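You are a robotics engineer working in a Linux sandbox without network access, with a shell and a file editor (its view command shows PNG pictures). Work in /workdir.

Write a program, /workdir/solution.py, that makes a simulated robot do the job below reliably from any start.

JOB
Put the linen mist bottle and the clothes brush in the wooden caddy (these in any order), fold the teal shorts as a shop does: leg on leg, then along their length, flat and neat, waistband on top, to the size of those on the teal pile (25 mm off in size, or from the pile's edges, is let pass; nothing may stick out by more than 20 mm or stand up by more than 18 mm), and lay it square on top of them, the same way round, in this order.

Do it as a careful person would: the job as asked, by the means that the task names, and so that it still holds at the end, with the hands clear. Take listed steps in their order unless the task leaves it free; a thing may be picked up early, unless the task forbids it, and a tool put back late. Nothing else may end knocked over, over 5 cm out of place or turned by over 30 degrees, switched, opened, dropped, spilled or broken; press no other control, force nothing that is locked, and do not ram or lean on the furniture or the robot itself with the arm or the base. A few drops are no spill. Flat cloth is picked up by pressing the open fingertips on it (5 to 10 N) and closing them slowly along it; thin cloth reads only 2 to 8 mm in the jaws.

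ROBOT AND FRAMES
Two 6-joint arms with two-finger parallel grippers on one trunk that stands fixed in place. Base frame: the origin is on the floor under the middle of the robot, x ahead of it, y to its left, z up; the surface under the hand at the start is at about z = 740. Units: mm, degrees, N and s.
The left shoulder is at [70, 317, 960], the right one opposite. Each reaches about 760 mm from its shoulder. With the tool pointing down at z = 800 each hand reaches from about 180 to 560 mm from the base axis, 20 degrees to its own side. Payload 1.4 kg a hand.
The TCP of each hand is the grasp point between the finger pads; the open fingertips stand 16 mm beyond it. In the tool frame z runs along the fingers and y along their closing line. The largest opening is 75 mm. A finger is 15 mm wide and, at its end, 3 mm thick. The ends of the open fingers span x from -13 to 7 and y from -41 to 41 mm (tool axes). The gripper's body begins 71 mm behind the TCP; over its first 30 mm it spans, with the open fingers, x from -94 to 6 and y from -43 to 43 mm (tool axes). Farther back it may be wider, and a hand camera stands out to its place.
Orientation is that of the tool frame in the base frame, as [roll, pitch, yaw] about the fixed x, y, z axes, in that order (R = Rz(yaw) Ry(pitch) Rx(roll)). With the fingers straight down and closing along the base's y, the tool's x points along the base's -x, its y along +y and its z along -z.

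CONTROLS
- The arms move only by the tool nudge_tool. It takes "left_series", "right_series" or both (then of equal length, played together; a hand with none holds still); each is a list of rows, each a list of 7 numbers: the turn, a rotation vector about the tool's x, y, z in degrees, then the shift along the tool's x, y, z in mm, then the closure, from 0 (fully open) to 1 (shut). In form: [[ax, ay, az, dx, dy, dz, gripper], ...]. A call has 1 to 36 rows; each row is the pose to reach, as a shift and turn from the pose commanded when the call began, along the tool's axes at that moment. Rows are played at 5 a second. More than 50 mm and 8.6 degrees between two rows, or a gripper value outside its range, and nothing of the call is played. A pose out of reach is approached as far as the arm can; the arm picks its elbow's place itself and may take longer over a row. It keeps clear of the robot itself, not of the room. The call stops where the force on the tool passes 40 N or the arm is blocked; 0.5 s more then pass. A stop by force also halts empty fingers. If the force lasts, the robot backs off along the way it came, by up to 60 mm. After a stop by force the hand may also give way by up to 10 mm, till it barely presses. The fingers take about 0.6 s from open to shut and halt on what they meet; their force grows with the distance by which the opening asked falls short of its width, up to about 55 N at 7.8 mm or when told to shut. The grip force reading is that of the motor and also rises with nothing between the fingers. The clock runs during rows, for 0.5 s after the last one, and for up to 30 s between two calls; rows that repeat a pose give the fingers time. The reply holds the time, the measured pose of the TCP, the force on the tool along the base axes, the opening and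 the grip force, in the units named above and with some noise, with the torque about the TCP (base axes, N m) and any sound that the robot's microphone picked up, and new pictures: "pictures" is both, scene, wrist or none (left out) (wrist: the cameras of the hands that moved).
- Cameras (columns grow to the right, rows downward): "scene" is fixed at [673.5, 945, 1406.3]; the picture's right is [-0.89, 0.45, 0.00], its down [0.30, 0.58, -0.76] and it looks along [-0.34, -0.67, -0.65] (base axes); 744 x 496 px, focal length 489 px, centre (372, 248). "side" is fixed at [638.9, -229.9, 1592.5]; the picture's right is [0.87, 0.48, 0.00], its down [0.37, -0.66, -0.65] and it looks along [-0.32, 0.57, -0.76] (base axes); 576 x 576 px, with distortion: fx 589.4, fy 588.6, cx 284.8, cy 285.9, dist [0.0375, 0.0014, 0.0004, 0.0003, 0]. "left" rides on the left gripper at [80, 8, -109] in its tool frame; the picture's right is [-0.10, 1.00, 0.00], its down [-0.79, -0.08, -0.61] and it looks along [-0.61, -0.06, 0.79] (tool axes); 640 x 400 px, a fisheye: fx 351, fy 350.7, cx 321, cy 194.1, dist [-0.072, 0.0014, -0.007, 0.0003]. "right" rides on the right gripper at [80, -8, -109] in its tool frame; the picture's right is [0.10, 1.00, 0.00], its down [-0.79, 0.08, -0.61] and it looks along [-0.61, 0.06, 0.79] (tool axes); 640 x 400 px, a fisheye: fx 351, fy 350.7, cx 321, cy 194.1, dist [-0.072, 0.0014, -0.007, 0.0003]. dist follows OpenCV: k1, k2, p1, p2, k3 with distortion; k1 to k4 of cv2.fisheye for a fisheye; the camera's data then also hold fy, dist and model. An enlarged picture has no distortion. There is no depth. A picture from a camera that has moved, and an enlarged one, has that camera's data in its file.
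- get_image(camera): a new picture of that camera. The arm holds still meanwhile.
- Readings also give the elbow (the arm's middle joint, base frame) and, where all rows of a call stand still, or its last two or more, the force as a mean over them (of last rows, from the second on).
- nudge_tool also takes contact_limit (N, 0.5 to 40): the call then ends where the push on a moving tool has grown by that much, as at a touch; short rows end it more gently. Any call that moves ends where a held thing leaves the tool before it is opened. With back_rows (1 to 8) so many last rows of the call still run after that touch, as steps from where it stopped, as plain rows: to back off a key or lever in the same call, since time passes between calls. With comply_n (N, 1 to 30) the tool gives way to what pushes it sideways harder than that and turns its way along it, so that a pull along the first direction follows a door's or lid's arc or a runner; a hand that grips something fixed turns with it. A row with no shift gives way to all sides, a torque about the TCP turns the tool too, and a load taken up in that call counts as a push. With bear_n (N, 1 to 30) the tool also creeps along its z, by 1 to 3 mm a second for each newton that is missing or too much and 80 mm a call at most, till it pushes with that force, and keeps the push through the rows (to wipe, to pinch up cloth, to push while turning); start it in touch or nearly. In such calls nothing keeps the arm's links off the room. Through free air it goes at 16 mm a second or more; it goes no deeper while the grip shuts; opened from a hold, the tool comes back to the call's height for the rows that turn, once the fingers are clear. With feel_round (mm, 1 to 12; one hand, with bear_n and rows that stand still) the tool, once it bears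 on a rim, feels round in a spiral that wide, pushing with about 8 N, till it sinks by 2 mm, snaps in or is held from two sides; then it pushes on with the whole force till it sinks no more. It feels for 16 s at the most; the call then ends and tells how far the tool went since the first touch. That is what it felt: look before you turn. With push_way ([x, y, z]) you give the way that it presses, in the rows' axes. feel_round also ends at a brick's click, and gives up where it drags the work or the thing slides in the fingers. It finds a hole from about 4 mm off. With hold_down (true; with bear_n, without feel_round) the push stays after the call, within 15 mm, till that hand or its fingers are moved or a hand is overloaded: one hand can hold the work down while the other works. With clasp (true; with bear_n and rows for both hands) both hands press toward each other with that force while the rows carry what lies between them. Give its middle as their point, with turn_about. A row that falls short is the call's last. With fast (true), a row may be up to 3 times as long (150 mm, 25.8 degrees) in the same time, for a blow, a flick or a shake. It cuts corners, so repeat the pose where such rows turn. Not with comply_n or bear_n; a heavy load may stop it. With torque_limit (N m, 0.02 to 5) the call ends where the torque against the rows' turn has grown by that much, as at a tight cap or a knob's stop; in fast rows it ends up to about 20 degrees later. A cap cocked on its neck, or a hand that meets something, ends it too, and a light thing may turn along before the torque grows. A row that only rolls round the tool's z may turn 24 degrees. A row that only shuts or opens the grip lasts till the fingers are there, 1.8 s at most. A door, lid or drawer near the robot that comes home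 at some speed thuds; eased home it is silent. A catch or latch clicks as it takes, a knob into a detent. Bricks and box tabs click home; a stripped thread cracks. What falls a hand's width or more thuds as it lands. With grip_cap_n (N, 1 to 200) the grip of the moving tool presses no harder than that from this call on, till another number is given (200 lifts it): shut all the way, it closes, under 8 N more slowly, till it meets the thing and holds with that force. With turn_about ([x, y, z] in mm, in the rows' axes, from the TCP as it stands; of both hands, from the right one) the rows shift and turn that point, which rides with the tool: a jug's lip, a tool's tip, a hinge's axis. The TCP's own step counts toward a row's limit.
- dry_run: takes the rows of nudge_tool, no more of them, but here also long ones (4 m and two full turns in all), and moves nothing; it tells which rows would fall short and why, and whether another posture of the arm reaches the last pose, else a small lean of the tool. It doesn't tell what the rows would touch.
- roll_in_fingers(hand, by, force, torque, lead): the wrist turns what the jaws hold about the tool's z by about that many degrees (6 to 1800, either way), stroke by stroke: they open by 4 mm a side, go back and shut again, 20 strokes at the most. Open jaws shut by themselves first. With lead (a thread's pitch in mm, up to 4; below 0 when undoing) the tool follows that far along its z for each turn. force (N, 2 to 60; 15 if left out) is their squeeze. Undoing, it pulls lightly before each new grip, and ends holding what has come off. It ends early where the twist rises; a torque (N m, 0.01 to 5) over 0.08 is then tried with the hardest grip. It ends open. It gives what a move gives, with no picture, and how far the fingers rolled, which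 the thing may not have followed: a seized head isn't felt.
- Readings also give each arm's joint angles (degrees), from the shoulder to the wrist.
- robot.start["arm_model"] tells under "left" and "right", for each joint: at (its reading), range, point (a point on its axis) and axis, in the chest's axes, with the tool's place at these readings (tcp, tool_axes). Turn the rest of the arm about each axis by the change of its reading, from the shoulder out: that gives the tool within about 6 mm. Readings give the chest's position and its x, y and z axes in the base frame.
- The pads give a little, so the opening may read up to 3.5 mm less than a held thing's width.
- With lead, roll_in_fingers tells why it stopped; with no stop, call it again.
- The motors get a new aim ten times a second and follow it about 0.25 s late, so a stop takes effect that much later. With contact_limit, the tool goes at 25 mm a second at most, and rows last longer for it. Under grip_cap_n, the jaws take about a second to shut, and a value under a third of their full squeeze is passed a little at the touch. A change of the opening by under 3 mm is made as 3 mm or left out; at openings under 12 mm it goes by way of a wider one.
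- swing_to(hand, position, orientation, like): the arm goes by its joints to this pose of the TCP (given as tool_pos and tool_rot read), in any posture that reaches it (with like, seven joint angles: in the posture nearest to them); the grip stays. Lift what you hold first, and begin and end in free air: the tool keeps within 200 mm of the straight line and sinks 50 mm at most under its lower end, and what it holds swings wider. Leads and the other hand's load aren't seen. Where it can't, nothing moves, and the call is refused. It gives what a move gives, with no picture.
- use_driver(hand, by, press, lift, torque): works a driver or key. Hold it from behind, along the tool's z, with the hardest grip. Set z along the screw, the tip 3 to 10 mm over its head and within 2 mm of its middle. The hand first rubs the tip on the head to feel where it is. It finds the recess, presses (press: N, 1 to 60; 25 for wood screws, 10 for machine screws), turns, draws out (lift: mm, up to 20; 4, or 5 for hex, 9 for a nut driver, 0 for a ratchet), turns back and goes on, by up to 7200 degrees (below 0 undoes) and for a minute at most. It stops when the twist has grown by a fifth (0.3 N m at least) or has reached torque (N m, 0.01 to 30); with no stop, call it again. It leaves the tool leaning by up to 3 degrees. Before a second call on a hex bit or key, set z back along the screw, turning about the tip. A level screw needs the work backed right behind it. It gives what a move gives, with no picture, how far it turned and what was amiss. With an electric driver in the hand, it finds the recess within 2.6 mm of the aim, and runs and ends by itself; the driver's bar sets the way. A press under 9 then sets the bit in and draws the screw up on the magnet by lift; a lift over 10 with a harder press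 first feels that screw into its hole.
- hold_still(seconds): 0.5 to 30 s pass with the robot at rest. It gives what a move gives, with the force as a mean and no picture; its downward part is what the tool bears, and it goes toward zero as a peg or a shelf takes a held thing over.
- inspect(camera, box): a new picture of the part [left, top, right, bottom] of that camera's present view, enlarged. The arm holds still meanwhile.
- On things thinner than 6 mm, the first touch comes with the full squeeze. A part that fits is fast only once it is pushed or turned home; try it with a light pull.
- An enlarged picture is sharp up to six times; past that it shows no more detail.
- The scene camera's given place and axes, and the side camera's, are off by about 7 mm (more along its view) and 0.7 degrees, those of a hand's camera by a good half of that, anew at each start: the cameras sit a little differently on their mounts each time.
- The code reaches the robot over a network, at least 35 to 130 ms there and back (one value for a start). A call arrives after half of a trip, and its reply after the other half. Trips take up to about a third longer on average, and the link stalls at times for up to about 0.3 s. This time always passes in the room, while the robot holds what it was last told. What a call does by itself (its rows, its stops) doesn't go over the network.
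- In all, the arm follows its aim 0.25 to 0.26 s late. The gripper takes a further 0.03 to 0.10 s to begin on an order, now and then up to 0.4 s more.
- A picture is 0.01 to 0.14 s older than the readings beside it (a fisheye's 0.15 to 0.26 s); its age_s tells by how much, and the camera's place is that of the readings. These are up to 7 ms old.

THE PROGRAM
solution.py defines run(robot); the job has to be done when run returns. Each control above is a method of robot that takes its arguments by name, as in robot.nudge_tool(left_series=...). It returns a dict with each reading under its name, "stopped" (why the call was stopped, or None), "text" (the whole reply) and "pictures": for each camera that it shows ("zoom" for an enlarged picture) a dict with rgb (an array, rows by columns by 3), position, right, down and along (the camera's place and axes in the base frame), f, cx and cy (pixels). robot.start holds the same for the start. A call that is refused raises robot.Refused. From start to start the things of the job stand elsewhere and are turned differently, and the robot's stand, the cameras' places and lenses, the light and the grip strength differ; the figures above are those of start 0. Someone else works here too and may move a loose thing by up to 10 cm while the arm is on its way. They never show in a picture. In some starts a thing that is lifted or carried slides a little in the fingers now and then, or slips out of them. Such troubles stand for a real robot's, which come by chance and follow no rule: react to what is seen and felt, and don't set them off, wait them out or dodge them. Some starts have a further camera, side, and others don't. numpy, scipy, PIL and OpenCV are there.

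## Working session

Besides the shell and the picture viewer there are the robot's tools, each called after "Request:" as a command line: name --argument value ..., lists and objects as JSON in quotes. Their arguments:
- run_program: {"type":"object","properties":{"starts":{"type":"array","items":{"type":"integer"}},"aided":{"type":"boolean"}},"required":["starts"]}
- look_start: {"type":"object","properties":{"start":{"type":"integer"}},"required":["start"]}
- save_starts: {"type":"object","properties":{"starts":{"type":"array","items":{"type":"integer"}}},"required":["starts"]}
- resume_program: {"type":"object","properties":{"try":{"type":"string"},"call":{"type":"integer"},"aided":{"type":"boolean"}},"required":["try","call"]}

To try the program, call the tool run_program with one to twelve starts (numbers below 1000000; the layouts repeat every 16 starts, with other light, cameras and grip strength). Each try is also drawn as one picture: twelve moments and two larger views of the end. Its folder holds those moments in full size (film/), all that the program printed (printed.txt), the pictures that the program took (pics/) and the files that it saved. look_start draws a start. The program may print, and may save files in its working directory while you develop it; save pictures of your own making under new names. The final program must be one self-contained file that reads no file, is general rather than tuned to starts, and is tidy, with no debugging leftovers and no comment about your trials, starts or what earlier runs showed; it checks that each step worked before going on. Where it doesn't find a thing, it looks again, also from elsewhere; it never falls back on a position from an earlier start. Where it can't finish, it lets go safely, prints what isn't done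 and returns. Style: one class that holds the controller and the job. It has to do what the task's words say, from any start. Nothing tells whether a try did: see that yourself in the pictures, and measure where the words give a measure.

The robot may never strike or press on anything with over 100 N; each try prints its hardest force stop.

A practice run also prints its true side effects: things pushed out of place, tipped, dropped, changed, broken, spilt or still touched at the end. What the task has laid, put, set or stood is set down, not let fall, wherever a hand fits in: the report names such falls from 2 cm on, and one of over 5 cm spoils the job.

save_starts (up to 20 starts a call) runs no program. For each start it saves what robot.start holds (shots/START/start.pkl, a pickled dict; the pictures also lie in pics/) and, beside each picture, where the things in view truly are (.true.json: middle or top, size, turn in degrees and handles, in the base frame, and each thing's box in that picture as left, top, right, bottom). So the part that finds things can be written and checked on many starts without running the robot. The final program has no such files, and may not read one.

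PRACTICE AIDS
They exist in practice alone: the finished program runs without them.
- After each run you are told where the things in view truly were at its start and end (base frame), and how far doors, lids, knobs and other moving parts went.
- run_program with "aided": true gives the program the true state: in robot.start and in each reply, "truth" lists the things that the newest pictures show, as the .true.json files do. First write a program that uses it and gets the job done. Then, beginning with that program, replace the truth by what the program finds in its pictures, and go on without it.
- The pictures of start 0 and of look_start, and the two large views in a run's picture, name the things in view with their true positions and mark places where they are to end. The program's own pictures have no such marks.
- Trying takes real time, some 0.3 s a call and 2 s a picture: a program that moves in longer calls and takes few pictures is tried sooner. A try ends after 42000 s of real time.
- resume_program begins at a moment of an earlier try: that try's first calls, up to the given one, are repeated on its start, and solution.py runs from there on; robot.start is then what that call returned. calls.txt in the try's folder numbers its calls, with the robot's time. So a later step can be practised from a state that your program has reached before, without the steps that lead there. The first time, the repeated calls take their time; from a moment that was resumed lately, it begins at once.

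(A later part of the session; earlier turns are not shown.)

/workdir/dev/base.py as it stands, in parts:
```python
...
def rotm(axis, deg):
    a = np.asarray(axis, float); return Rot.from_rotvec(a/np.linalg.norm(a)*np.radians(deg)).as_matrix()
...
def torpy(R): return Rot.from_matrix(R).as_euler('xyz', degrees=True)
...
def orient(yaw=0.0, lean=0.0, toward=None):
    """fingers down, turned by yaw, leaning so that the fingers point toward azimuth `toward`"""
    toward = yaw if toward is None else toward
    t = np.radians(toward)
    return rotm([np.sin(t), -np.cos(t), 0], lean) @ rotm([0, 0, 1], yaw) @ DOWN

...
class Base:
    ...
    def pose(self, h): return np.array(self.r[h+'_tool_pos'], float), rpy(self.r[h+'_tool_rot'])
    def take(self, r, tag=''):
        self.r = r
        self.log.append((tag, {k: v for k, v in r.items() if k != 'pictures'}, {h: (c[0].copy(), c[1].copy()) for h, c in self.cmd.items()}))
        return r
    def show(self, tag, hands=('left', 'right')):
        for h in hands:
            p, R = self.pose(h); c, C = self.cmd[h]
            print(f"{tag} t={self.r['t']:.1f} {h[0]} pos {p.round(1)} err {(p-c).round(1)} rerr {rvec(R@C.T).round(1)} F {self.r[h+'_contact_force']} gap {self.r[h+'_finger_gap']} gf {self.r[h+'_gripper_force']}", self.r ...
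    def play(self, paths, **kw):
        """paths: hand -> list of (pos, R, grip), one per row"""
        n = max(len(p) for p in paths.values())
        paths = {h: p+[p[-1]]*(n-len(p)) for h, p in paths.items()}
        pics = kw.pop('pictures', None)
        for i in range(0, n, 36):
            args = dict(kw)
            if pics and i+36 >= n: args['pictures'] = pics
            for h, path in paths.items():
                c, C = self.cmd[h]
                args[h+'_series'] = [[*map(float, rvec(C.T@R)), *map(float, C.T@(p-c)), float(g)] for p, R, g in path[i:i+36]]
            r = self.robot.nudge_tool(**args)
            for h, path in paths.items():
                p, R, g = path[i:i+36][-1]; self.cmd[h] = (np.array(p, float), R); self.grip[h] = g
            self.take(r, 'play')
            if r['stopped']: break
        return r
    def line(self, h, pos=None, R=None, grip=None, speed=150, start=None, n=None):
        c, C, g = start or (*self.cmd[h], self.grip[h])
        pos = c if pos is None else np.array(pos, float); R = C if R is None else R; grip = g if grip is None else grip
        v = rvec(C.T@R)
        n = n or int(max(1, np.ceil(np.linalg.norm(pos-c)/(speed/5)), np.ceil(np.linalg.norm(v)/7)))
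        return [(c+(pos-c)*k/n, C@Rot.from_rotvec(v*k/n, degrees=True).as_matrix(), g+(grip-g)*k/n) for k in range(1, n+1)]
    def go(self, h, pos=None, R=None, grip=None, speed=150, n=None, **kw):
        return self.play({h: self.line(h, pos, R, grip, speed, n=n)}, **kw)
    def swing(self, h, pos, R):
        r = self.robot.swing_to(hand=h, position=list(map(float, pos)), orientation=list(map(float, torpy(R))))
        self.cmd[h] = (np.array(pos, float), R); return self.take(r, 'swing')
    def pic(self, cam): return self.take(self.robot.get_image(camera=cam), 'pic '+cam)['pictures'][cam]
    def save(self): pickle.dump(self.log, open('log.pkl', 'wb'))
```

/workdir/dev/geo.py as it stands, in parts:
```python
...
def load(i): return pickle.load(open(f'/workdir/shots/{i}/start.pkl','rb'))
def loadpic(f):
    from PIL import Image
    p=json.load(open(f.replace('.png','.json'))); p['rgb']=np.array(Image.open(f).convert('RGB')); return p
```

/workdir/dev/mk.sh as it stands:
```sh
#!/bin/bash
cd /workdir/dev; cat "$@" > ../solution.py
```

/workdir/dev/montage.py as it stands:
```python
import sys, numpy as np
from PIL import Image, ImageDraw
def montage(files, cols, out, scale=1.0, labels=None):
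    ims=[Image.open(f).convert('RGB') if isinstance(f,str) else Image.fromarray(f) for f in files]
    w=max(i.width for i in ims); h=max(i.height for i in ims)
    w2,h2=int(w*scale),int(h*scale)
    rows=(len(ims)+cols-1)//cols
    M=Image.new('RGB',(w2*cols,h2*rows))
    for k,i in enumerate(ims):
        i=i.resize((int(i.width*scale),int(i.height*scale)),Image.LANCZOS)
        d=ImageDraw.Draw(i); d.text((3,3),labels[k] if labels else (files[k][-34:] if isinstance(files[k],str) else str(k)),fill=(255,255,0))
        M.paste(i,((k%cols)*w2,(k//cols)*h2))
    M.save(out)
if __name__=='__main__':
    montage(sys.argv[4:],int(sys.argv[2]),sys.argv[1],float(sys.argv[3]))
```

```bash
cd /workdir/runs/003_start4; ls . pics | head -80; head -c 4500 printed.txt; cat calls.txt | head -5
```

```text
.:
calls.txt
film
film.png
log.pkl
pics
printed.txt
solution.py

pics:
000_left.json
000_left.png
000_right.json
000_right.png
000_scene.json
000_scene.png
000_side.json
000_side.png
003_left.json
003_left.png
005_right.json
005_right.png
006_left.json
006_left.png
007_left.json
007_left.png
009_left.json
009_left.png
010_left.json
010_left.png
011_left.json
011_left.png
013_left.json
013_left.png
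014_left.json
014_left.png
016_left.json
016_left.png
017_left.json
017_left.png
019_right.json
019_right.png
020_right.json
020_right.png
021_right.json
021_right.png
023_right.json
023_right.png
024_right.json
024_right.png
[{'name': 'linen mist bottle', 'centre': [400.0, 465.0, 799.0], 'size': [40.0, 40.0, 118.0], 'yaw': -82.0, 'tilt': 0, 'foot_top_z': [740.0, 858.0]}, {'name': 'wooden caddy', 'top': [556.0, 512.0, 746.0], 'size': [114.0, 134.0], 'yaw': -114.0}, {'name': 'clothes brush', 'centre': [377.0, 578.0, 754.0], 'size': [90.0, 36.0, 28.0], 'yaw': 20.0, 'tilt': 0, 'foot_top_z': [740.0, 768.0]}, {'name': 'teal shorts', 'centre': [458.0, 100.0, 743.0], 'corners': [[699.0, 295.0, 751.0], [220.0, 417.0, 746.0], [220.0, -217.0, 746.0], [700.0, -98.0, 747.0]], 'top_z': 758.0, 'own_corners': [[220.0, 417.0, 746.0], [220.0, -217.0, 746.0], [700.0, -98.0, 747.0], [699.0, 295.0, 751.0]], 'lies_open': 1.0, 'neck': [700.0, 100.0, 742.0]}, {'name': 'wooden caddy', 'centre': [556.0, 512.0, 757.0], 'size': [130.0, 150.0, 35.0], 'yaw': -114.0, 'tilt': 0, 'foot_top_z': [740.0, 775.0]}]
left hand would fall short: row 1 (row 1: joint 4 at its end (1 is at the shoulder); short by 554.0 mm and 0.0 degrees; no clear posture reaches the last pose from here)
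['stopped', 'text', 'left hand would fall short', 'truth', 'pictures']
t: 1.2
left_tool_pos: [330.4, 300.1, 949.9]
left_tool_rot: [-179.9, 0.0, 179.9]
left_contact_force: [5.4, 0.4, 2.0]
left_wrist_torque: [0.0, 0.01, 0.03]
left_finger_gap: 74.9
left_gripper_force: 0.1
left_joint angles: [-0.1, 9.6, 0.0, 101.0, 69.4, 89.9, -0.2]
left_elbow: [124.0, 300.1, 1220.1]
right_tool_pos: [269.4, 42.3, 953.8]
right_tool_rot: [179.5, -0.1, -179.8]
right_contact_force: [2.3, 3.8, 1.0]
right_wrist_torque: [-0.01, -0.01, 0.01]
right_finger_gap: 74.9
right_gripper_force: 0.0
right_joint angles: [53.4, 35.5, 0.0, 64.0, 80.2, 89.6, 53.1]
right_elbow: [163.1, -161.0, 1174.9]
chest position: [0.1, 0.1, 959.9]
chest axes: [[1.0, 0.0, 0.0], [0.0, 1.0, 0.0], [0.0, 0.0, 1.0]]
swing t=1.2 l pos [330.4 300.1 949.9] err [ 0.4  0.1 -0.1] rerr [-0.1  0.  -0.1] F [5.4, 0.4, 2.0] gap 74.9 gf 0.1 
swing t=1.2 r pos [269.4  42.3 953.8] err [-0.1  0.   0.1] rerr [0. 0. 0.] F [2.3, 3.8, 1.0] gap 74.9 gf 0.0 
swing t=2.8 l pos [330.  299.3 949.7] err [ 0.  -0.7 -0.3] rerr [-0.2  0.1 -0.2] F [4.7, 0.0, 0.8] gap 74.9 gf 0.1 
swing t=2.8 r pos [ 331.5 -351.   999.6] err [ 1.5 -1.  -0.4] rerr [-0.3 -0.2 -0.3] F [6.1, -0.2, 1.4] gap 74.9 gf 0.0 
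go t=4.5 l pos [451.6 250.2 901.4] err [1.6 0.2 1.4] rerr [-0.3 -0.4 -0.3] F [-8.9, 1.9, -1.9] gap 74.9 gf 0.1 
go t=6.3 l pos [298.1 199.4 849.8] err [-1.9 -0.6 -0.2] rerr [-0.3  0.2 -0.3] F [5.1, -1.3, 0.2] gap 74.9 gf 0.0 
go t=8.7 l pos [550.1 197.9 902. ] err [ 0.1 -2.1  2. ] rerr [-0.5 -0.1  0.3] F [5.8, -1.6, 0.6] gap 74.9 gf 0.2 
go t=10.3 l pos [450.5 250.  900.2] err [0.5 0.  0.2] rerr [0.1 0.  0.2] F [-8.1, 1.0, -1.9] gap 74.9 gf 0.1 
go t=12.7 l pos [449.  250.1 899.7] err [-1.   0.1 -0.3] rerr [ 0.1  0.2 -0.5] F [7.7, -0.1, 0.1] gap 74.9 gf 0.0 
go t=16.9 l pos [449.6 249.9 899.3] err [-0.4 -0.1 -0.7] rerr [0.1 0.4 0.7] F [6.8, -2.0, 2.0] gap 74.9 gf 0.2 
go t=19.7 l pos [649.4 199.8 851.6] err [-0.6 -0.2  1.6] rerr [ 0.2  0.1 -0.4] F [-11.2, 2.0, 0.9] gap 74.9 gf 0.1 
go t=22.4 l pos [451.5  -0.2 900.8] err [ 1.5 -0.2  0.8] rerr [-0.1 -0.4 -0.1] F [-1.3, 0.6, 0.0] gap 74.9 gf 0.1 
go t=25.6 l pos [301.3 350.1 948.3] err [ 1.3  0.1 -1.7] rerr [-0.3 -0.1  0.2] F [1.6, -1.1, -0.1] gap 74.9 gf 0.0 
go t=26.8 r pos [ 398.7 -351.7  950.8] err [-1.3 -1.7  0.8] rerr [-0.1  0.2  0.1] F [-8.1, 1.6, -2.9] gap 74.9 gf 0.0 
go t=29.4 r pos [450.2 -99.3 899.5] err [ 0.2  0.7 -0.5] rerr [0.3 0.  0.3] F [-7.2, -3.8, -1.8] gap 74.9 gf 0.1 
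go t=31.2 r pos [302.1 -49.7 897.6] err [ 2.1  0.3 -2.4] rerr [-0.2 -0.3  0.1] F [5.9, 5.2, -0.4] gap 74.9 gf 0.0 
go t=34.0 r pos [ 599.  -102.2  900.4] err [-1.  -2.2  0.4] rerr [-0.2  0.3 -0.5] F [-11.2, -3.7, -0.6] gap 74.9 gf 0.0 
go t=37.0 r pos [ 452.2 -398.5  898.1] err [ 2.2  1.5 -1.9] rerr [ 0.2 -0.4 -0.1] F [-3.8, 2.2, -0.3] gap 74.9 gf 0.0 
t: 37.0
left_tool_pos: [301.4, 350.2, 948.4]
left_tool_rot: [-179.7, 0.2, -179.8]
left_contact_force: [0.9, -0.9, -0.5]
left_wrist_torque: [-0.03, 0.0, 0.0]
left_finger_gap: 74.9
left_gripper_force: 0.1
left_joint angles: [-10.1, 4.2, 0.0, 107.4, 68.3, 89.7, -9.9]
left_elbow: [99.0, 307.0, 1223.0]
right_tool_pos: [452.2, -398.5, 898.1]
right_tool_rot: [179.8, 0.4, 179.9]
right_contact_force: [-3.8, 2.2, -0.3]
right_wrist_torque: [0.08, -0.01, -0.05]
right_finger_gap: 74.9
right_gripper_force: 0.0
right_joint angles: [-12.8, 41.3, 0.0, 66.9, 71.5, 89.8, -12.7]
right_elbow: [249.1, -343.1, 1158.0]
right joints allow 1 0.1 s dry_run
2 1.2 s swing_to
3 1.3 s get_image
4 2.8 s swing_to
5 2.9 s get_image
```

```bash
cd /workdir/runs/003_start4; python3 ../../dev/montage.py ../../dev/m1.png 3 0.9 pics/003_left.png pics/006_left.png pics/009_left.png pics/011_left.png pics/014_left.png pics/005_right.png pics/019_right.png pics/024_right.png pics/023_right.png
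```

```text
(no output)
```

View /workdir/dev/m1.png

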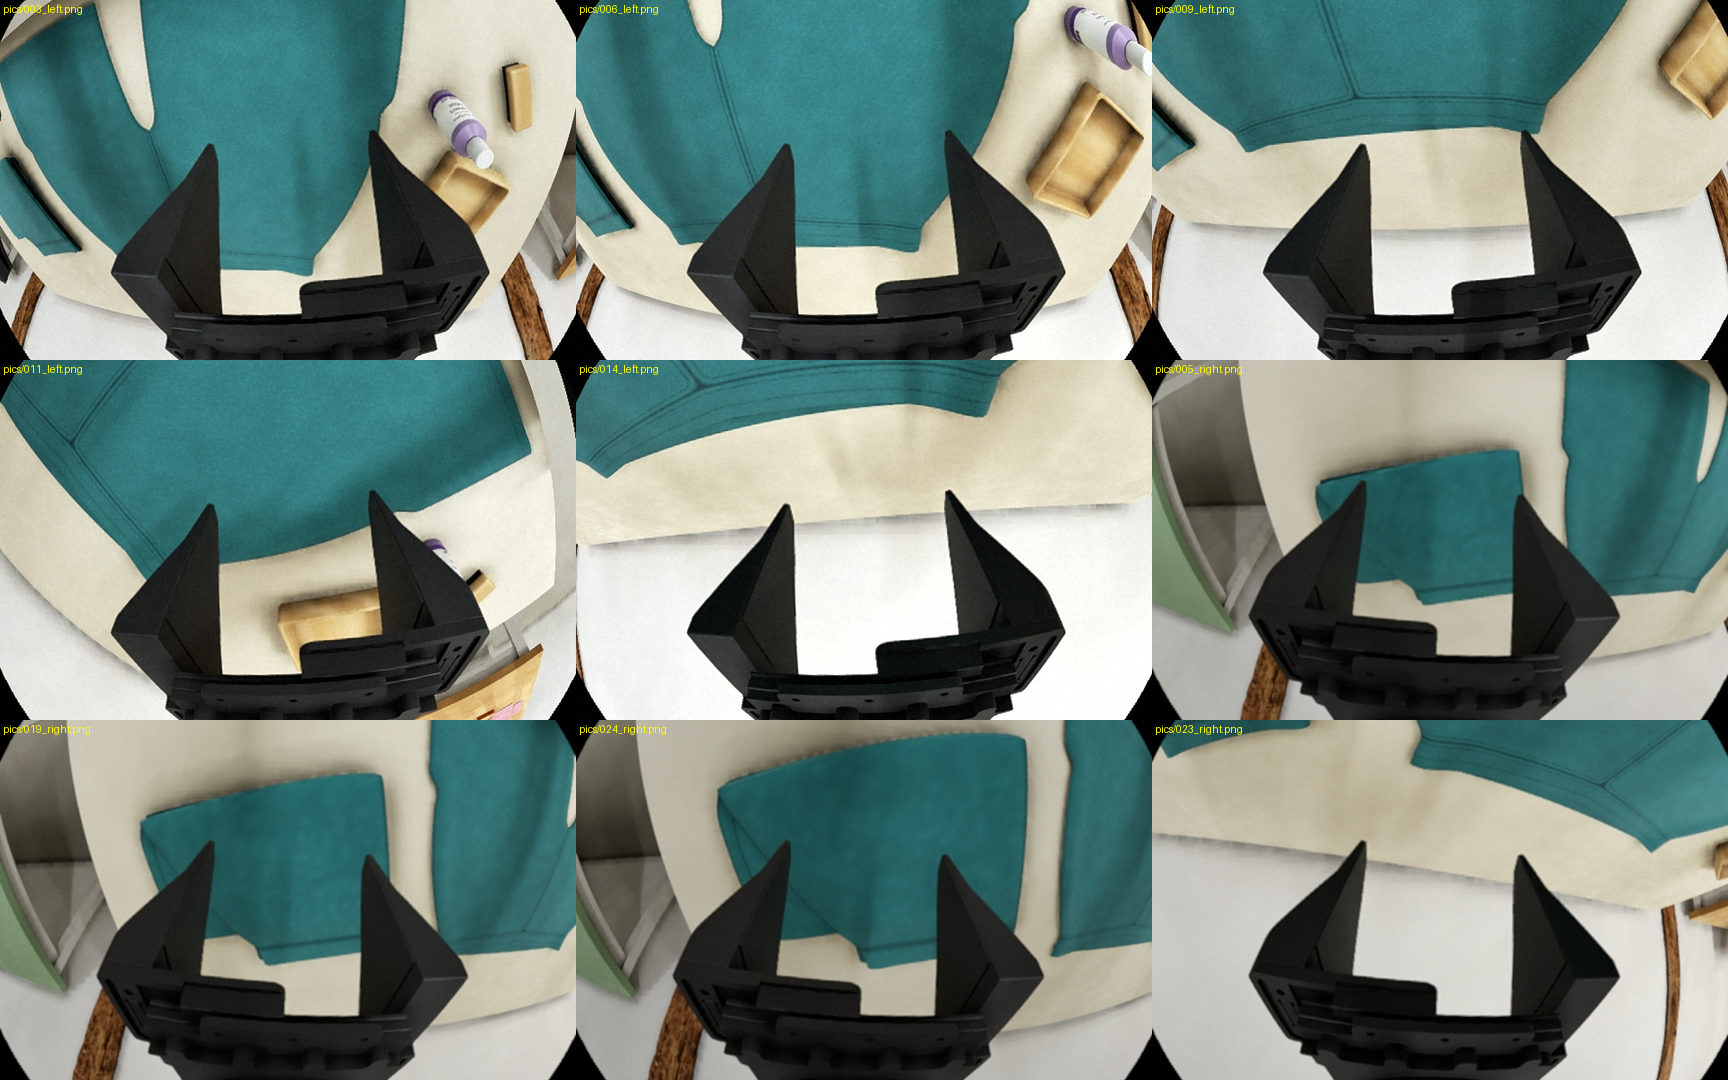

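```bash
cd /workdir/dev; cat > fitcam.py <<'EOF'
from geo import *; from base import *
from scipy.optimize import least_squares
from scipy import ndimage as ndi
from scipy.spatial import cKDTree
def teal(rgb):
    f=cv2.GaussianBlur(rgb.astype(np.float32),(0,0),0.8)
    return ((f[...,1]+f[...,2])/2-f[...,0])/(f.sum(-1)/3+10)
def rays(p,uv):
    uv=np.asarray(uv,float); a=(uv[...,0]-p['cx'])/p['f']; b=(uv[...,1]-p['cy'])/p.get('fy',p['f'])
    if p.get('model')=='fisheye':
        td=np.hypot(a,b); th=td.copy(); k=p['dist']
        for _ in range(8): th=td/(1+k[0]*th**2+k[1]*th**4+k[2]*th**6+k[3]*th**8)
        s=np.sin(th)/np.maximum(td,1e-9); d=np.stack([a*s,b*s,np.cos(th)],-1)
    else:
        if 'dist' in p:
            a0,b0=a,b
            for _ in range(5):
                r2=a*a+b*b; g=1+p['dist'][0]*r2+p['dist'][1]*r2*r2; a=a0/g; b=b0/g
        d=np.stack([a,b,np.ones_like(a)],-1)
    return d@np.array([p['right'],p['down'],p['along']])
def ground(p,uv,z):
    d=rays(p,uv); o=np.array(p['position']); return o+d*((z-o[2])/d[...,2])[...,None]
def moved(p,x,about=None):
    R=Rot.from_rotvec(x[:3],degrees=True).as_matrix(); q=dict(p)
    for k in('right','down','along'): q[k]=R@np.array(p[k])
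    o=np.array(p['position']); a=o if about is None else about
    q['position']=a+R@(o-a)+x[3:]; return q
def edge_pts(rgb):
    t=teal(rgb); m=(t>0.25)&(rgb.max(-1)>40)
    m=ndi.binary_opening(m,iterations=1)
    g=rgb.astype(float).mean(-1)
    bright=ndi.binary_dilation((g>110)&(t<0.1),iterations=3)
    # refine by red channel mid level
    r=cv2.GaussianBlur(rgb[...,0].astype(np.float32),(0,0),0.6)
    lo=ndi.minimum_filter(r,7); hi=ndi.maximum_filter(r,7)
    mm=np.where(ndi.binary_dilation(m,iterations=2)&bright,r<(lo+hi)/2,m)
    e=mm&~ndi.binary_erosion(mm)&bright
    e[:3]=e[-3:]=0; e[:,:3]=e[:,-3:]=0
    v,u=np.nonzero(e); return np.stack([u+.5,v+.5],1)
def model():
    p=load(4)['pictures']['scene']
    P=ground(p,edge_pts(p['rgb']),744)[:,:2]
    P=P[(P[:,0]>190)&(P[:,0]<720)&(P[:,1]<425)&(P[:,1]>-230)&((P[:,1]>-195)|(P[:,0]<450))]
    C=np.array([[699,295],[220,417],[220,-217],[700,-98.]])
    c=np.array([P[np.argmax(P@d)] for d in ([1,.8],[-1,1],[-1,-1],[1,-.8])])
    H=cv2.getPerspectiveTransform(c.astype('f4'),C.astype('f4'))
    return cv2.perspectiveTransform(P[None],H)[0]
def fit(p,M,tcp):
    uv=edge_pts(p['rgb']); T=cKDTree(M)
    P=ground(p,uv,744); k=(T.query(P[:,:2])[0]<35)&(P[:,1]>-225)&((P[:,1]>-195)|(P[:,0]<450)); uv=uv[k]
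    # normals
    _,nb=T.query(M,8); D=M[nb]-M[nb].mean(1,keepdims=True); N=np.linalg.svd(D)[2][:,1]
    x=np.zeros(6)
    for sc in (10,5,3,2,1.5,1.5):
        P=ground(moved(p,x,tcp),uv,744)[:,:2]; d,i=T.query(P); 
        f=lambda x: np.r_[((ground(moved(p,x,tcp),uv,744)[:,:2]-M[i])*N[i]).sum(1)*(d<4*sc),x[:3]*.05,x[3:]*.02]
        s=least_squares(f,x,loss='cauchy',f_scale=sc); x=s.x
    return x,np.median(np.abs(s.fun)),len(uv)
if __name__=='__main__':
    import glob,sys
    np.set_printoptions(suppress=True,linewidth=200)
    M=model(); np.save('outline.npy',M)
    for f in sorted(glob.glob(sys.argv[1]+'/pics/*_left.png')+glob.glob(sys.argv[1]+'/pics/*_right.png')):
        p=loadpic(f); A=np.array([p['right'],p['down'],p['along']]).T
        s=1 if 'left' in f else -1
        Rc=np.array([[-.1*s,1,0],[-.79,-.08*s,-.61],[-.61,-.06*s,.79]]).T
        R=A@np.linalg.inv(Rc); tcp=np.array(p['position'])-R@np.array([80,8*s,-109])
        x,e,n=fit(p,M,tcp); print(f[-13:],'tcp',tcp.round(),'rpy',torpy(R).round(),'rot err',x[:3].round(1),'tcp err',x[3:].round(1),round(e,2),n)
EOF
python3 fitcam.py ../runs/003_start4; python3 -c "
import pickle
L=pickle.load(open('../runs/003_start4/log.pkl','rb'))
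print([t for t in L[-1][1]['truth'] if 'folded' in t['name']])"
```

```text
/000_left.png tcp [315. 465. 952.] rpy [ 180.    0. -180.] rot err [-3.6 -0.9  0.9] tcp err [-2.5 -0.1  0.9] 0.51 585
000_right.png tcp [268.  42. 953.] rpy [ 180.   -0. -180.] rot err [-1.3 -2.6 -3.7] tcp err [3.  6.1 7.7] 0.79 735
/003_left.png tcp [330. 299. 949.] rpy [-180.   -0.  180.] rot err [-3.4  0.7  0.3] tcp err [1.1 5.8 3. ] 0.51 681
005_right.png tcp [ 331. -351.  999.] rpy [-180.    0.  180.] rot err [-2.2 -0.9 -4.1] tcp err [ 1.9 -1.  19.8] 0.61 451
/006_left.png tcp [451. 250. 900.] rpy [-180.    0.  180.] rot err [-2.2  0.8  0.5] tcp err [-1.9  4.8  7.1] 0.62 605
/007_left.png tcp [298. 199. 849.] rpy [-180.   -0.  180.] rot err [-1.9  1.8  1. ] tcp err [7.5 4.2 5.8] 0.83 779
/009_left.png tcp [550. 198. 901.] rpy [-179.   20. -179.] rot err [-1.7  1.5 -0.4] tcp err [-3.1  1.9  2.7] 0.44 580
/010_left.png tcp [451. 250. 899.] rpy [ 180.    0. -180.] rot err [-2.1  1.1  0.3] tcp err [0.9 2.8 3.6] 0.68 667
/011_left.png tcp [449. 250. 898.] rpy [ 180.    0. -120.] rot err [-2.6  0.9 -0.8] tcp err [0.1 3.9 5.1] 0.53 595
/013_left.png tcp [450. 250. 898.] rpy [-180.   -0.  121.] rot err [-2.   1.4  1. ] tcp err [-0.3  5.9  3.5] 0.7 774
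/014_left.png tcp [649. 200. 850.] rpy [-180.   40.  180.] rot err [ 0.  56.9 -0.1] tcp err [105.2   2.  -21.5] 0.35 511
/016_left.png tcp [451.  -0. 900.] rpy [-180.   20.  150.] rot err [-0.6  2.  -1. ] tcp err [ 2.7 13.1  1.4] 0.47 639
/017_left.png tcp [301. 350. 947.] rpy [-180.    0. -180.] rot err [-4.2 -0.2  0.5] tcp err [ 0.1  2.9 -1.8] 0.48 706
019_right.png tcp [ 397. -352.  950.] rpy [-180.   -0.  180.] rot err [-1.7 -0.5 -4.2] tcp err [-1.3 -0.9 17. ] 0.52 345
020_right.png tcp [ 449. -100.  899.] rpy [ 180.   10. -180.] rot err [-1.  -1.4 -4.1] tcp err [ 0.   6.4 13.5] 0.52 454
021_right.png tcp [301. -50. 897.] rpy [-180.    0.  180.] rot err [-1.3 -2.  -3.9] tcp err [9.3 2.3 9.8] 0.66 700
023_right.png tcp [ 598. -103.  900.] rpy [ 180.   35. -161.] rot err [19.7 20.6 10.8] tcp err [ 153.3   43.3 -145.1] 0.43 323
024_right.png tcp [ 451. -399.  898.] rpy [180.   0. 180.] rot err [-4.5  1.4 -2.2] tcp err [15.4  3.7 39.6] 0.51 287
[{'name': 'folded teal shorts', 'centre': [560.0, -382.0, 764.0], 'size': [317.0, 278.0, 16.0], 'yaw': -76.0, 'tilt': 0, 'foot_top_z': [756.0, 772.0]}, {'name': 'folded teal shorts', 'centre': [556.0, -387.0, 748.0], 'size': [317.0, 278.0, 16.0], 'yaw': -78.0, 'tilt': 0, 'foot_top_z': [737.0, 758.0]}]
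```

```bash
cd /workdir/dev; cat > e2.py <<'EOF'
def u2(a): return np.array([np.cos(np.radians(a)), np.sin(np.radians(a)), 0])
def run(robot):
    np.set_printoptions(suppress=True)
    j = Base(robot); L = 'left'
    T = {t['name']: t for t in robot.start['truth'] if 'centre' in t}
    b = np.array(T['linen mist bottle']['centre']); k = np.array(T['clothes brush']['centre']); ky = T['clothes brush']['yaw']
    c = np.array(T['wooden caddy']['centre']); cy = T['wooden caddy']['yaw']+90
    az = lambda p: np.degrees(np.arctan2(p[1]-300, p[0]-60))
    j.swing('right', [300, -300, 950], orient(0))
    R = orient(az(b), 30)
    j.swing(L, np.r_[b[:2], 930]-60*u2(az(b)), R)
    j.go(L, np.r_[b[:2], 812]-60*R[:, 2], pictures='wrist'); j.show('pre', [L])
    j.go(L, np.r_[b[:2], 812], speed=80)
    j.go(L, grip=1, grip_cap_n=25, pictures='wrist'); j.show('grip', [L])
    j.go(L, np.r_[b[:2], 865], speed=100)
    t = c+38*u2(cy)+29*u2(cy+90)
    j.go(L, np.r_[t[:2], 865], orient(az(t), 30), pictures='wrist'); j.show('over', [L])
    j.go(L, np.r_[t[:2], 830], speed=80)
    j.go(L, np.r_[t[:2], 808], speed=20, contact_limit=5); j.show('down', [L])
    j.cmd[L] = (j.pose(L)[0], j.cmd[L][1])
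    j.go(L, grip=0.1, n=3)
    j.go(L, j.cmd[L][0]-90*j.cmd[L][1][:, 2]); j.show('back', [L])
    R = orient(ky, 30)
    j.go(L, np.r_[k[:2], 890]-20*u2(ky), R)
    j.go(L, np.r_[k[:2], 800]-20*u2(ky), R, pictures='wrist')
    j.go(L, np.r_[k[:2], 761], R, speed=60); j.show('pre', [L])
    j.go(L, grip=1, pictures='wrist'); j.show('grip', [L])
    j.go(L, np.r_[k[:2], 815])
    t = c-14*u2(cy)-24*u2(cy+90)
    j.go(L, np.r_[t[:2], 815]-60*u2(cy), orient(cy, 30))
    j.go(L, np.r_[t[:2], 812], pictures='wrist')
    j.go(L, np.r_[t[:2], 780], speed=60)
    j.go(L, np.r_[t[:2], 758], speed=20, contact_limit=5); j.show('down', [L])
    j.cmd[L] = (j.pose(L)[0], j.cmd[L][1])
    j.go(L, grip=0.38, n=2, pictures='both')
    j.go(L, j.cmd[L][0]-90*j.cmd[L][1][:, 2]); j.show('back', [L])
    j.go(L, [400, 350, 880], orient(0), grip=0, grip_cap_n=200, pictures='wrist')
    print('wall', time.time()-j.w0)
    # cloth
    j.go(L, [460, 365, 770]); j.show('pre', [L])
    j.go(L, n=8, bear_n=7); j.show('bear', [L]); print(j.r['text'][:600])
    j.go(L, grip=1, n=12, bear_n=7, pictures='both'); j.show('pinch', [L]); print('wall', time.time()-j.w0)
    j.cmd[L] = (j.pose(L)[0], j.cmd[L][1])
    j.go(L, [460, 340, 850], pictures='both'); j.show('lift', [L])
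    j.go(L, [460, 220, 950], orient(0, 10), pictures='both'); j.show('lift', [L])
    j.go(L, [460, 50, 950], orient(0, 20, -30), pictures='both'); j.show('lift', [L])
    j.go(L, [460, -90, 860], orient(0, 35, -45), pictures='both'); j.show('lift', [L])
    j.go(L, [460, -165, 780], orient(0, 40, -50), pictures='both'); j.show('lift', [L])
    j.go(L, grip=0, n=4)
    j.go(L, [400, -100, 900], pictures='both'); j.show('lift', [L])
    j.swing(L, [300, 400, 950], orient(0)); j.pic('scene')
    j.save(); print('wall', time.time()-j.w0)
EOF
./mk.sh base.py e2.py
```

```text
(no output)
```

Request:
run_program --starts '[4]' --aided true

```text
start 4: the program ran to its end; ended at 58 s after 35 calls; force stops 0; side effects: none; picture: runs/004_start4/film.png
truly, at the start (base frame, mm): linen mist bottle middle [400.0, 465.0, 799.0], turned -82.0 degrees; wooden caddy top [556.0, 512.0, 746.0], turned -114.0 degrees; clothes brush middle [377.0, 578.0, 754.0], turned 20.0 degrees; teal shorts middle [458.0, 100.0, 743.0], its own corners (two of the hem, then the upper outer ends) [[220.0, 417.0, 746.0], [220.0, -217.0, 746.0], [700.0, -98.0, 747.0], [699.0, 295.0, 751.0]], the middle of its top edge [700.0, 100.0, 742.0], 100% lying open; wooden caddy middle [556.0, 512.0, 757.0], turned -114.0 degrees
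truly, at the end (base frame, mm): linen mist bottle middle [602.0, 523.0, 805.0], turned -84.0 degrees; wooden caddy top [556.0, 512.0, 746.0], turned -114.0 degrees; clothes brush middle [533.0, 494.0, 760.0], turned -25.0 degrees; teal shorts middle [476.0, -22.0, 749.0], its own corners (two of the hem, then the upper outer ends) [[540.0, 41.0, 749.0], [228.0, -204.0, 742.0], [702.0, -63.0, 745.0], [521.0, 42.0, 766.0]], the middle of its top edge [689.0, 76.0, 766.0], 47% lying open; folded teal shorts middle [560.0, -382.0, 764.0], turned -76.0 degrees; folded teal shorts middle [556.0, -387.0, 748.0], turned -78.0 degrees; wooden caddy middle [556.0, 512.0, 757.0], turned -114.0 degrees
0.2] F [9.5, 3.8, 1.4] gap 67.3 gf 0.1 
pre t=21.6 l pos [378.2 577.9 762.5] err [ 1.2 -0.1  1.5] rerr [-0.1 -0.  -0.2] F [-4.9, -1.9, 0.8] gap 67.3 gf 0.0 
grip t=24.4 l pos [379.2 579.4 762.5] err [2.2 1.4 1.5] rerr [-0.  -0.2 -0.2] F [-1.2, -0.4, 1.4] gap 35.7 gf 21.9 
down t=31.1 l pos [534.6 495.4 772.8] err [ 1.2 -0.4 14.8] rerr [-0.4  0.  -0.2] F [-3.5, -2.9, -1.8] gap 35.7 gf 21.9 stopped in row 4 (left hand): the force on the tool changed by as much as was asked; the commanded pose now lies on the row's line, as far along as the tool got
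back t=33.5 l pos [495.  517.2 851.1] err [1.5 3.5 0.4] rerr [0.1 0.4 0.3] F [6.9, 4.3, -1.4] gap 46.7 gf 0.2 
wall 37.3865180015564
pre t=37.1 l pos [460.5 366.5 772.9] err [0.5 1.5 2.9] rerr [-0.2 -0.2  0.2] F [-7.3, -1.1, 0.9] gap 74.5 gf 0.0 
bear t=39.3 l pos [461.4 367.3 755.7] err [  1.4   2.3 -14.3] rerr [ 0.  -0.2  0.1] F [-4.0, -1.9, 10.0] gap 74.5 gf 0.1 
t: 39.3
left_tool_pos: [461.4, 367.3, 755.7]
left_tool_rot: [-180.0, 0.2, -179.9]
left_contact_force: [-4.0, -1.9, 10.0]
left_mean force: [-2.05, -1.11, 4.84]
left_wrist_torque: [0.26, -0.12, -0.02]
left_finger_gap: 74.5
left_gripper_force: 0.1
left_joint angles: [-8.6, 52.7, 0.0, 80.5, 46.6, 90.0, -8.5]
left_elbow: [286.9, 333.8, 1120.0]
right_tool_pos: [300.0, -301.4, 949.7]
right_tool_rot: [-179.8, -0.2, 179.7]
right_contact_force: [0.5, 0.4, -0.2]
right_mean force: [0.63, -0.17, -0.03]
right_wrist_torque: [0.0, 0.0, 0.0]
right_finger_gap: 74.9
right_gripper_force: 0.1
right_joint angles: [
pinch t=44.1 l pos [458.9 360.3 756.9] err [ -1.1  -4.7 -13.1] rerr [-2.2  0.7  0.6] F [-5.0, -1.0, 2.2] gap 12.5 gf 0.1 stopped in row 10 (left hand): the held thing left the tool; the commanded pose is now the measured one
wall 87.76853251457214
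lift t=45.5 l pos [460.8 343.9 848.5] err [ 0.8  3.9 -1.5] rerr [-2.2  0.8  0.1] F [0.1, -0.7, -3.9] gap 3.0 gf 57.5 
lift t=47.3 l pos [462.5 226.6 950.7] err [2.5 6.6 0.7] rerr [-1.8  0.8 -0.1] F [-5.5, 0.8, -3.5] gap 3.0 gf 57.9 
lift t=49.1 l pos [461.   60.3 957.3] err [ 1.  10.3  7.3] rerr [-1.2  0.9  0.3] F [-8.7, 3.6, -3.9] gap 3.0 gf 57.9 
lift t=50.9 l pos [461.2 -81.7 872.3] err [ 1.2  8.3 12.3] rerr [-0.6  0.7  0.3] F [-2.3, 3.1, 1.1] gap 3.0 gf 58.3 
lift t=52.3 l pos [ 461.9 -157.6  793.3] err [ 1.9  7.4 13.3] rerr [-0.6  0.4  0.5] F [3.4, -2.5, -0.8] gap 3.0 gf 58.6 
lift t=56.3 l pos [405.8 -97.3 911.5] err [ 5.8  2.7 11.5] rerr [-1.9  0.1  0.7] F [5.4, -5.2, -0.2] gap 74.9 gf 0.0 
wall 216.288800239563
```

```bash
cd /workdir/runs/004_start4; cat calls.txt | tail -16 | cut -c1-100; ls pics/*.png | tail -18 | tr '\n' ' '; python3 ../../dev/montage.py ../../dev/m1.png 3 0.75 $(ls pics/*scene.png | tail -8) $(ls pics/*left.png | tail -7 | head -1); head -8 printed.txt
```

```text
20 31.1 s nudge_tool
21 32.3 s nudge_tool
22 33.5 s nudge_tool
23 35.5 s nudge_tool
24 37.1 s nudge_tool
25 39.3 s nudge_tool
26 44.1 s nudge_tool
27 45.5 s nudge_tool
28 47.3 s nudge_tool
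29 49.1 s nudge_tool
30 50.9 s nudge_tool
31 52.3 s nudge_tool
32 54.8 s nudge_tool
33 56.3 s nudge_tool
34 57.9 s swing_to
35 58.0 s get_image
pics/026_left.png pics/026_scene.png pics/028_left.png pics/032_left.png pics/032_scene.png pics/033_left.png pics/033_scene.png pics/034_left.png pics/034_scene.png pics/035_left.png pics/035_scene.png pics/036_left.png pics/036_scene.png pics/037_left.png pics/037_scene.png pics/039_left.png pics/039_scene.png pics/041_scene.png pre t=3.8 l pos [373.4 451.9 865.8] err [ 0.4 -0.   1.8] rerr [ 0.   0.3 -0.3] F [0.5, 0.6, 2.7] gap 74.9 gf 0.1 
grip t=8.1 l pos [398.4 465.1 813.1] err [-1.6  0.1  1.1] rerr [ 0.1 -0.1 -0.1] F [-0.9, 0.8, 2.9] gap 38.4 gf 22.5 
over t=11.5 l pos [601.2 523.5 863.6] err [-1.3  0.5 -1.4] rerr [-0.1  0.4  0.4] F [-12.9, -4.9, -1.9] gap 38.4 gf 22.0 
down t=14.0 l pos [600.  522.  821.5] err [-2.5 -1.  13.5] rerr [-0.1  0.5  0.3] F [9.4, 4.0, 0.9] gap 38.4 gf 21.8 stopped in row 3 (left hand): the force on the tool changed by as much as was asked; the commanded pose now lies on the row's line, as far along as the tool got
back t=16.8 l pos [561.8 506.5 899.3] err [ 3.4  1.6 -0.1] rerr [0.1 0.2 0.2] F [9.5, 3.8, 1.4] gap 67.3 gf 0.1 
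pre t=21.6 l pos [378.2 577.9 762.5] err [ 1.2 -0.1  1.5] rerr [-0.1 -0.  -0.2] F [-4.9, -1.9, 0.8] gap 67.3 gf 0.0 
grip t=24.4 l pos [379.2 579.4 762.5] err [2.2 1.4 1.5] rerr [-0.  -0.2 -0.2] F [-1.2, -0.4, 1.4] gap 35.7 gf 21.9 
down t=31.1 l pos [534.6 495.4 772.8] err [ 1.2 -0.4 14.8] rerr [-0.4  0.  -0.2] F [-3.5, -2.9, -1.8] gap 35.7 gf 21.9 stopped in row 4 (left hand): the force on the tool changed by as much as was asked; the commanded pose now lies on the row's line, as far along as the tool got
```

View /workdir/dev/m1.png

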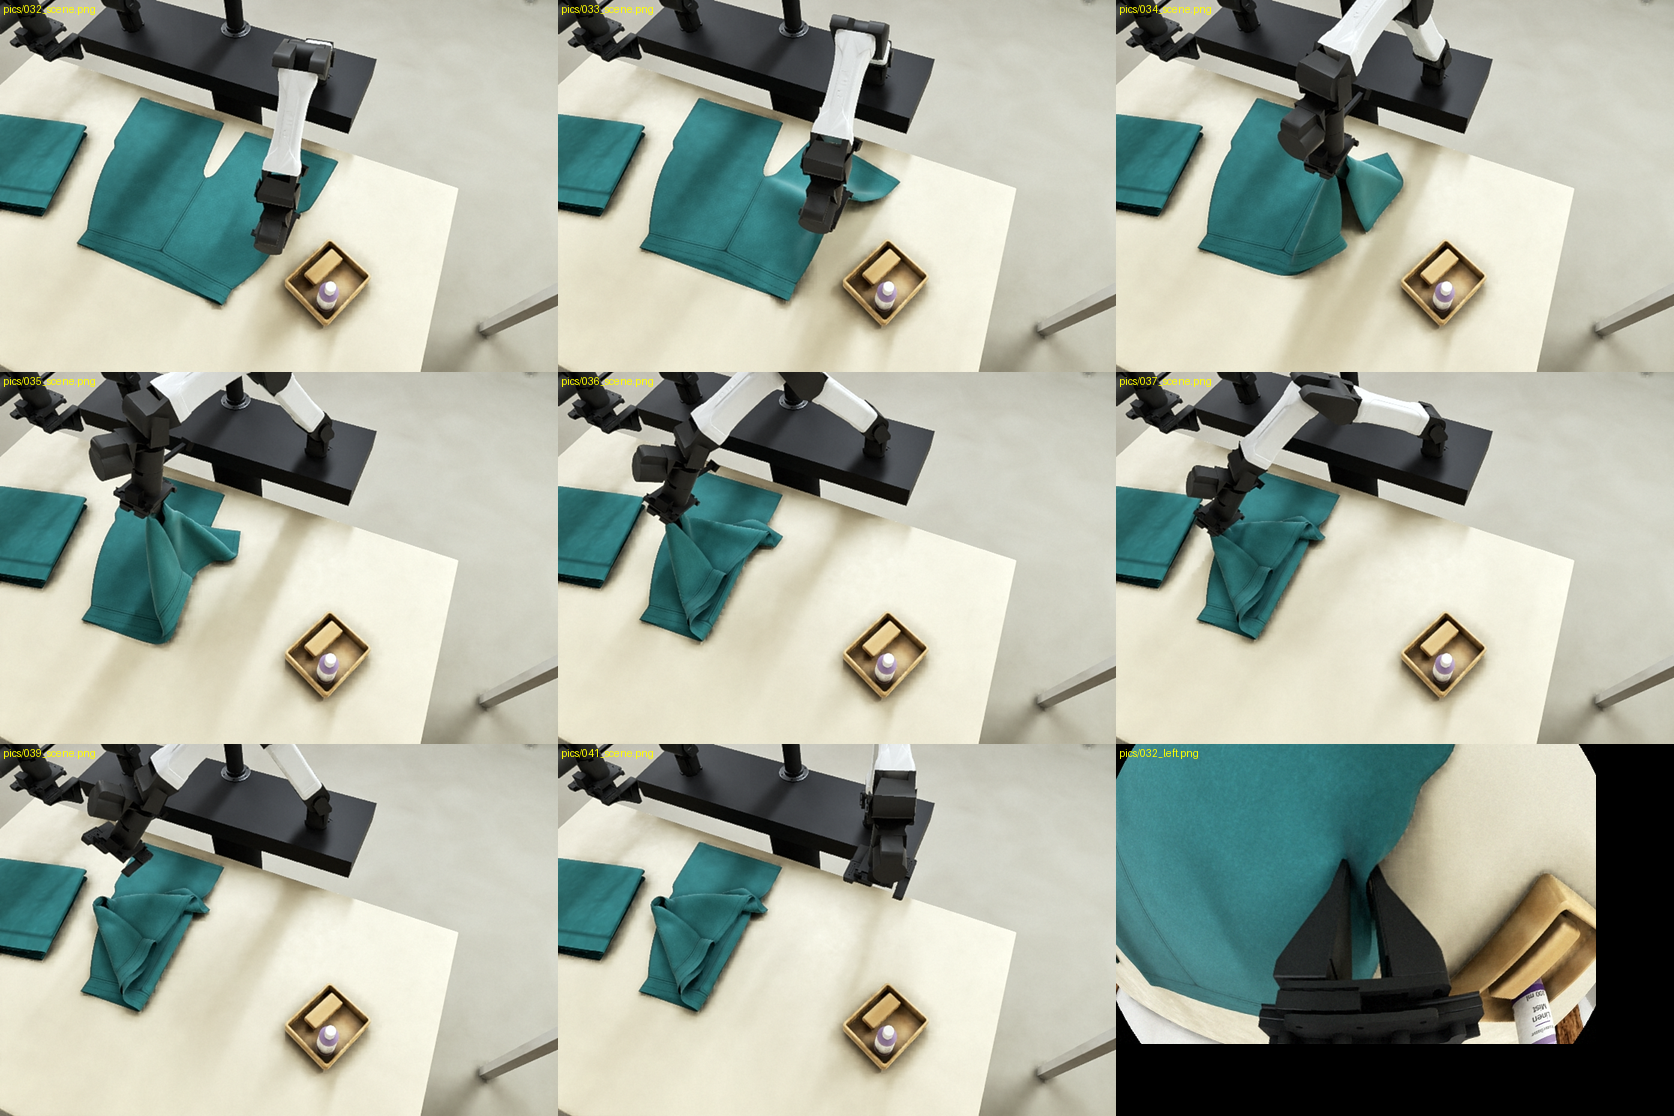

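```bash
cd /workdir/dev; python3 - <<'EOF'
s=open('base.py').read()
s=s.replace("""            self.take(r, 'play')
            if r['stopped']: break
""","""            self.take(r, 'play')
            for h in paths:
                if r['stopped'] and 'measured one' in r['stopped']: self.cmd[h] = self.pose(h)
                elif r['stopped']: self.cmd[h] = (self.pose(h)[0], self.cmd[h][1])
                elif 'bear_n' in kw:
                    w = self.cmd[h][1]@np.array(kw.get('push_way', [0, 0, 1.0]))
                    self.cmd[h] = (self.cmd[h][0]+w*(w@(self.pose(h)[0]-self.cmd[h][0])+3), self.cmd[h][1])
            if r['stopped']: print('STOP', r['stopped']); break
""")
s=s.replace("""    def swing(self""","""    def both(self, goals, speed=150, n=None, **kw):
        n = n or max(len(self.line(h, *g, speed=speed)) for h, g in goals.items())
        return self.play({h: self.line(h, *g, n=n) for h, g in goals.items()}, **kw)
    def sync(self):
        for h in self.cmd:
            if np.linalg.norm(self.pose(h)[0]-self.cmd[h][0]) > 3.5: self.cmd[h] = (self.pose(h)[0], self.cmd[h][1])
    def pinch(self, h, force=7, rows=7):
        way = list(map(float, self.cmd[h][1].T@[0, 0, -1.0]))
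        self.go(h, n=6, bear_n=force, push_way=way); self.show('bear', [h])
        r = self.go(h, grip=1, n=rows, bear_n=force, push_way=way)
        if r['stopped']: self.go(h, grip=1, n=2)
        self.show('pinch', [h])
    def zoom(self, cam, P, half=60):
        p = self.robot.start['pictures'].get(cam) or self.fixed[cam]
        d = np.array(P)-p['position']; u = p['cx']+p['f']*(d@p['right'])/(d@p['along']); v = p['cy']+p['f']*(d@p['down'])/(d@p['along'])
        return self.robot.inspect(camera=cam, box=[int(u-1.5*half), int(v-half), int(u+1.5*half), int(v+half)])
    def wall(self): print('wall', round(time.time()-self.w0), 't', self.r['t'])
    def shorts(self):
        for t in self.r.get('truth', []):
            if t['name'] == 'teal shorts': print({k: t[k] for k in ('own_corners', 'neck', 'top_z', 'lies_open') if k in t})
    def swing(self""")
s+="""
L, R_ = 'left', 'right'
def u2(a): return np.array([np.cos(np.radians(a)), np.sin(np.radians(a)), 0])
np.set_printoptions(suppress=True)
"""
open('base.py','w').write(s)
EOF
cat > e3.py <<'EOF'
def run(robot):
    j = Base(robot); j.fixed = {'scene': j.pic('scene')}
    fixL = rotm([1,0,0], 1.8); fixR = rotm([1,0,0], 1.3)@rotm([0,0,1], 4)
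    j.swing(L, [660, 98, 790], fixL@orient(0, 42)); j.show('pre', [L])
    j.swing(R_, [310, 0, 830], fixR@orient(0, 25)); j.show('pre', [R_])
    j.both({L: ([662, 98, 762], None, 0.25), R_: ([315, 96, 765], None, 0)}, pictures='wrist'); j.show('pre')
    j.pinch(R_); j.pinch(L); j.wall()
    j.both({L: ([660, 100, 800],), R_: ([315, 100, 800],)}, pictures='both'); j.show('lift'); j.sync()
    j.both({L: ([650, 100, 920], fixL@orient(0, 52)), R_: ([300, 90, 915], fixR@orient(0, 32))}, pictures='both'); j.show('lift'); j.sync()
    j.both({L: ([620, 70, 1070], fixL@orient(0, 66, -15)), R_: ([272, 20, 1060], fixR@orient(5, 45))}, pictures='both'); j.show('lift'); j.sync()
    j.pic('side'); j.shorts()
    j.save(); j.wall()
EOF
./mk.sh base.py e3.py
```

```text
(no output)
```

Request:
resume_program --try "004_start4" --call 23 --aided true

```text
start 4: the program crashed; ended at 64 s after 12 calls; force stops 0; side effects: shorts teal is still touched; picture: runs/005_start4/film.png
truly, at the start (base frame, mm): linen mist bottle middle [400.0, 465.0, 799.0], turned -82.0 degrees; wooden caddy top [556.0, 512.0, 746.0], turned -114.0 degrees; clothes brush middle [377.0, 578.0, 754.0], turned 20.0 degrees; teal shorts middle [458.0, 100.0, 743.0], its own corners (two of the hem, then the upper outer ends) [[220.0, 417.0, 746.0], [220.0, -217.0, 746.0], [700.0, -98.0, 747.0], [699.0, 295.0, 751.0]], the middle of its top edge [700.0, 100.0, 742.0], 100% lying open; wooden caddy middle [556.0, 512.0, 757.0], turned -114.0 degrees
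truly, at the end (base frame, mm): linen mist bottle middle [602.0, 523.0, 805.0], turned -84.0 degrees; wooden caddy top [556.0, 512.0, 746.0], turned -114.0 degrees; clothes brush middle [533.0, 494.0, 760.0], turned -25.0 degrees; teal shorts middle [502.0, 100.0, 775.0], its own corners (two of the hem, then the upper outer ends) [[329.0, 405.0, 744.0], [275.0, -167.0, 743.0], [727.0, 17.0, 749.0], [732.0, 135.0, 758.0]], the middle of its top edge [690.0, 89.0, 925.0], 77% lying open
 [-1.5, -1.8, 0.0] gap 74.9 gf 0.0 
pre t=39.8 l pos [662.2  97.2 765.2] err [ 0.2 -0.8  3.2] rerr [ 0.1 -0.  -0.1] F [-8.8, 3.6, 3.2] gap 56.6 gf 0.2 
pre t=39.8 r pos [315.2  96.  766. ] err [0.2 0.  1. ] rerr [0.3 0.1 0.2] F [-3.1, -7.4, 2.0] gap 74.9 gf 0.1 
bear t=41.6 r pos [316.2  94.2 760.6] err [ 1.2 -1.8  3. ] rerr [-0.4 -0.4  0. ] F [-3.2, -2.6, 8.8] gap 74.9 gf 0.0 
pinch t=49.8 r pos [320.4  91.8 758.9] err [ 5.4 -4.2  3. ] rerr [-1.2 -1.4 -0. ] F [0.2, 0.6, 9.3] gap 1.5 gf 3.3 
bear t=51.6 l pos [669.   94.8 762.1] err [ 7.  -3.2  3. ] rerr [-0.6 -1.8 -0.1] F [-10.0, 3.5, 9.2] gap 56.6 gf 0.0 
pinch t=59.4 l pos [673.9  92.2 761.4] err [11.9 -5.8  3. ] rerr [-1.  -3.1 -0.1] F [-9.2, 2.5, 11.0] gap 8.4 gf 21.2 
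wall 169 t 59.4
STOP stopped in row 2 (right hand): the held thing left the tool; the commanded pose is now the measured one
lift t=60.9 l pos [666.1  95.9 767. ] err [0. 0. 0.] rerr [0. 0. 0.] F [-0.9, 0.5, -0.7] gap 8.0 gf 19.2 stopped in row 2 (right hand): the held thing left the tool; the commanded pose is now the measured one
lift t=60.9 r pos [316.2  95.8 768.3] err [0. 0. 0.] rerr [0. 0. 0.] F [0.2, -0.8, -0.5] gap 0.0 gf 45.3 stopped in row 2 (right hand): the held thing left the tool; the commanded pose is now the measured one
lift t=61.8 l pos [661.2  97.1 788.7] err [  11.2   -2.9 -131.3] rerr [-0.4  8.   0.1] F [14.2, -6.3, -3.7] gap 8.0 gf 19.3 
lift t=61.8 r pos [315.3  96.1 775. ] err [  15.3    6.1 -140. ] rerr [-0.8  6.3  0.2] F [3.1, 5.8, -1.9] gap 0.0 gf 44.2 
lift t=63.5 l pos [655.2  84.8 927.2] err [  35.2   14.8 -142.8] rerr [ 8.1 14.6  3.1] F [12.7, -5.4, -0.5] gap 8.0 gf 19.1 
lift t=63.5 r pos [308.5  66.1 894.8] err [  36.5   46.1 -165.2] rerr [-2.  14.4 -2.7] F [-1.1, -2.2, -2.1] gap 0.0 gf 44.3 
{'own_corners': [[329.0, 405.0, 744.0], [275.0, -167.0, 743.0], [727.0, 17.0, 749.0], [732.0, 135.0, 758.0]], 'neck': [690.0, 89.0, 925.0], 'top_z': 927.0, 'lies_open': 0.77}
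Traceback (most recent call last):
  File "solution.py", line 134, in run
    j.save(); j.wall()
              ~~~~~~^^
  File "solution.py", line 110, in wall
    def wall(self): print('wall', round(time.time()-self.w0), 't', self.r['t'])
                                                                   ~~~~~~^^^^^
KeyError: 't'
```

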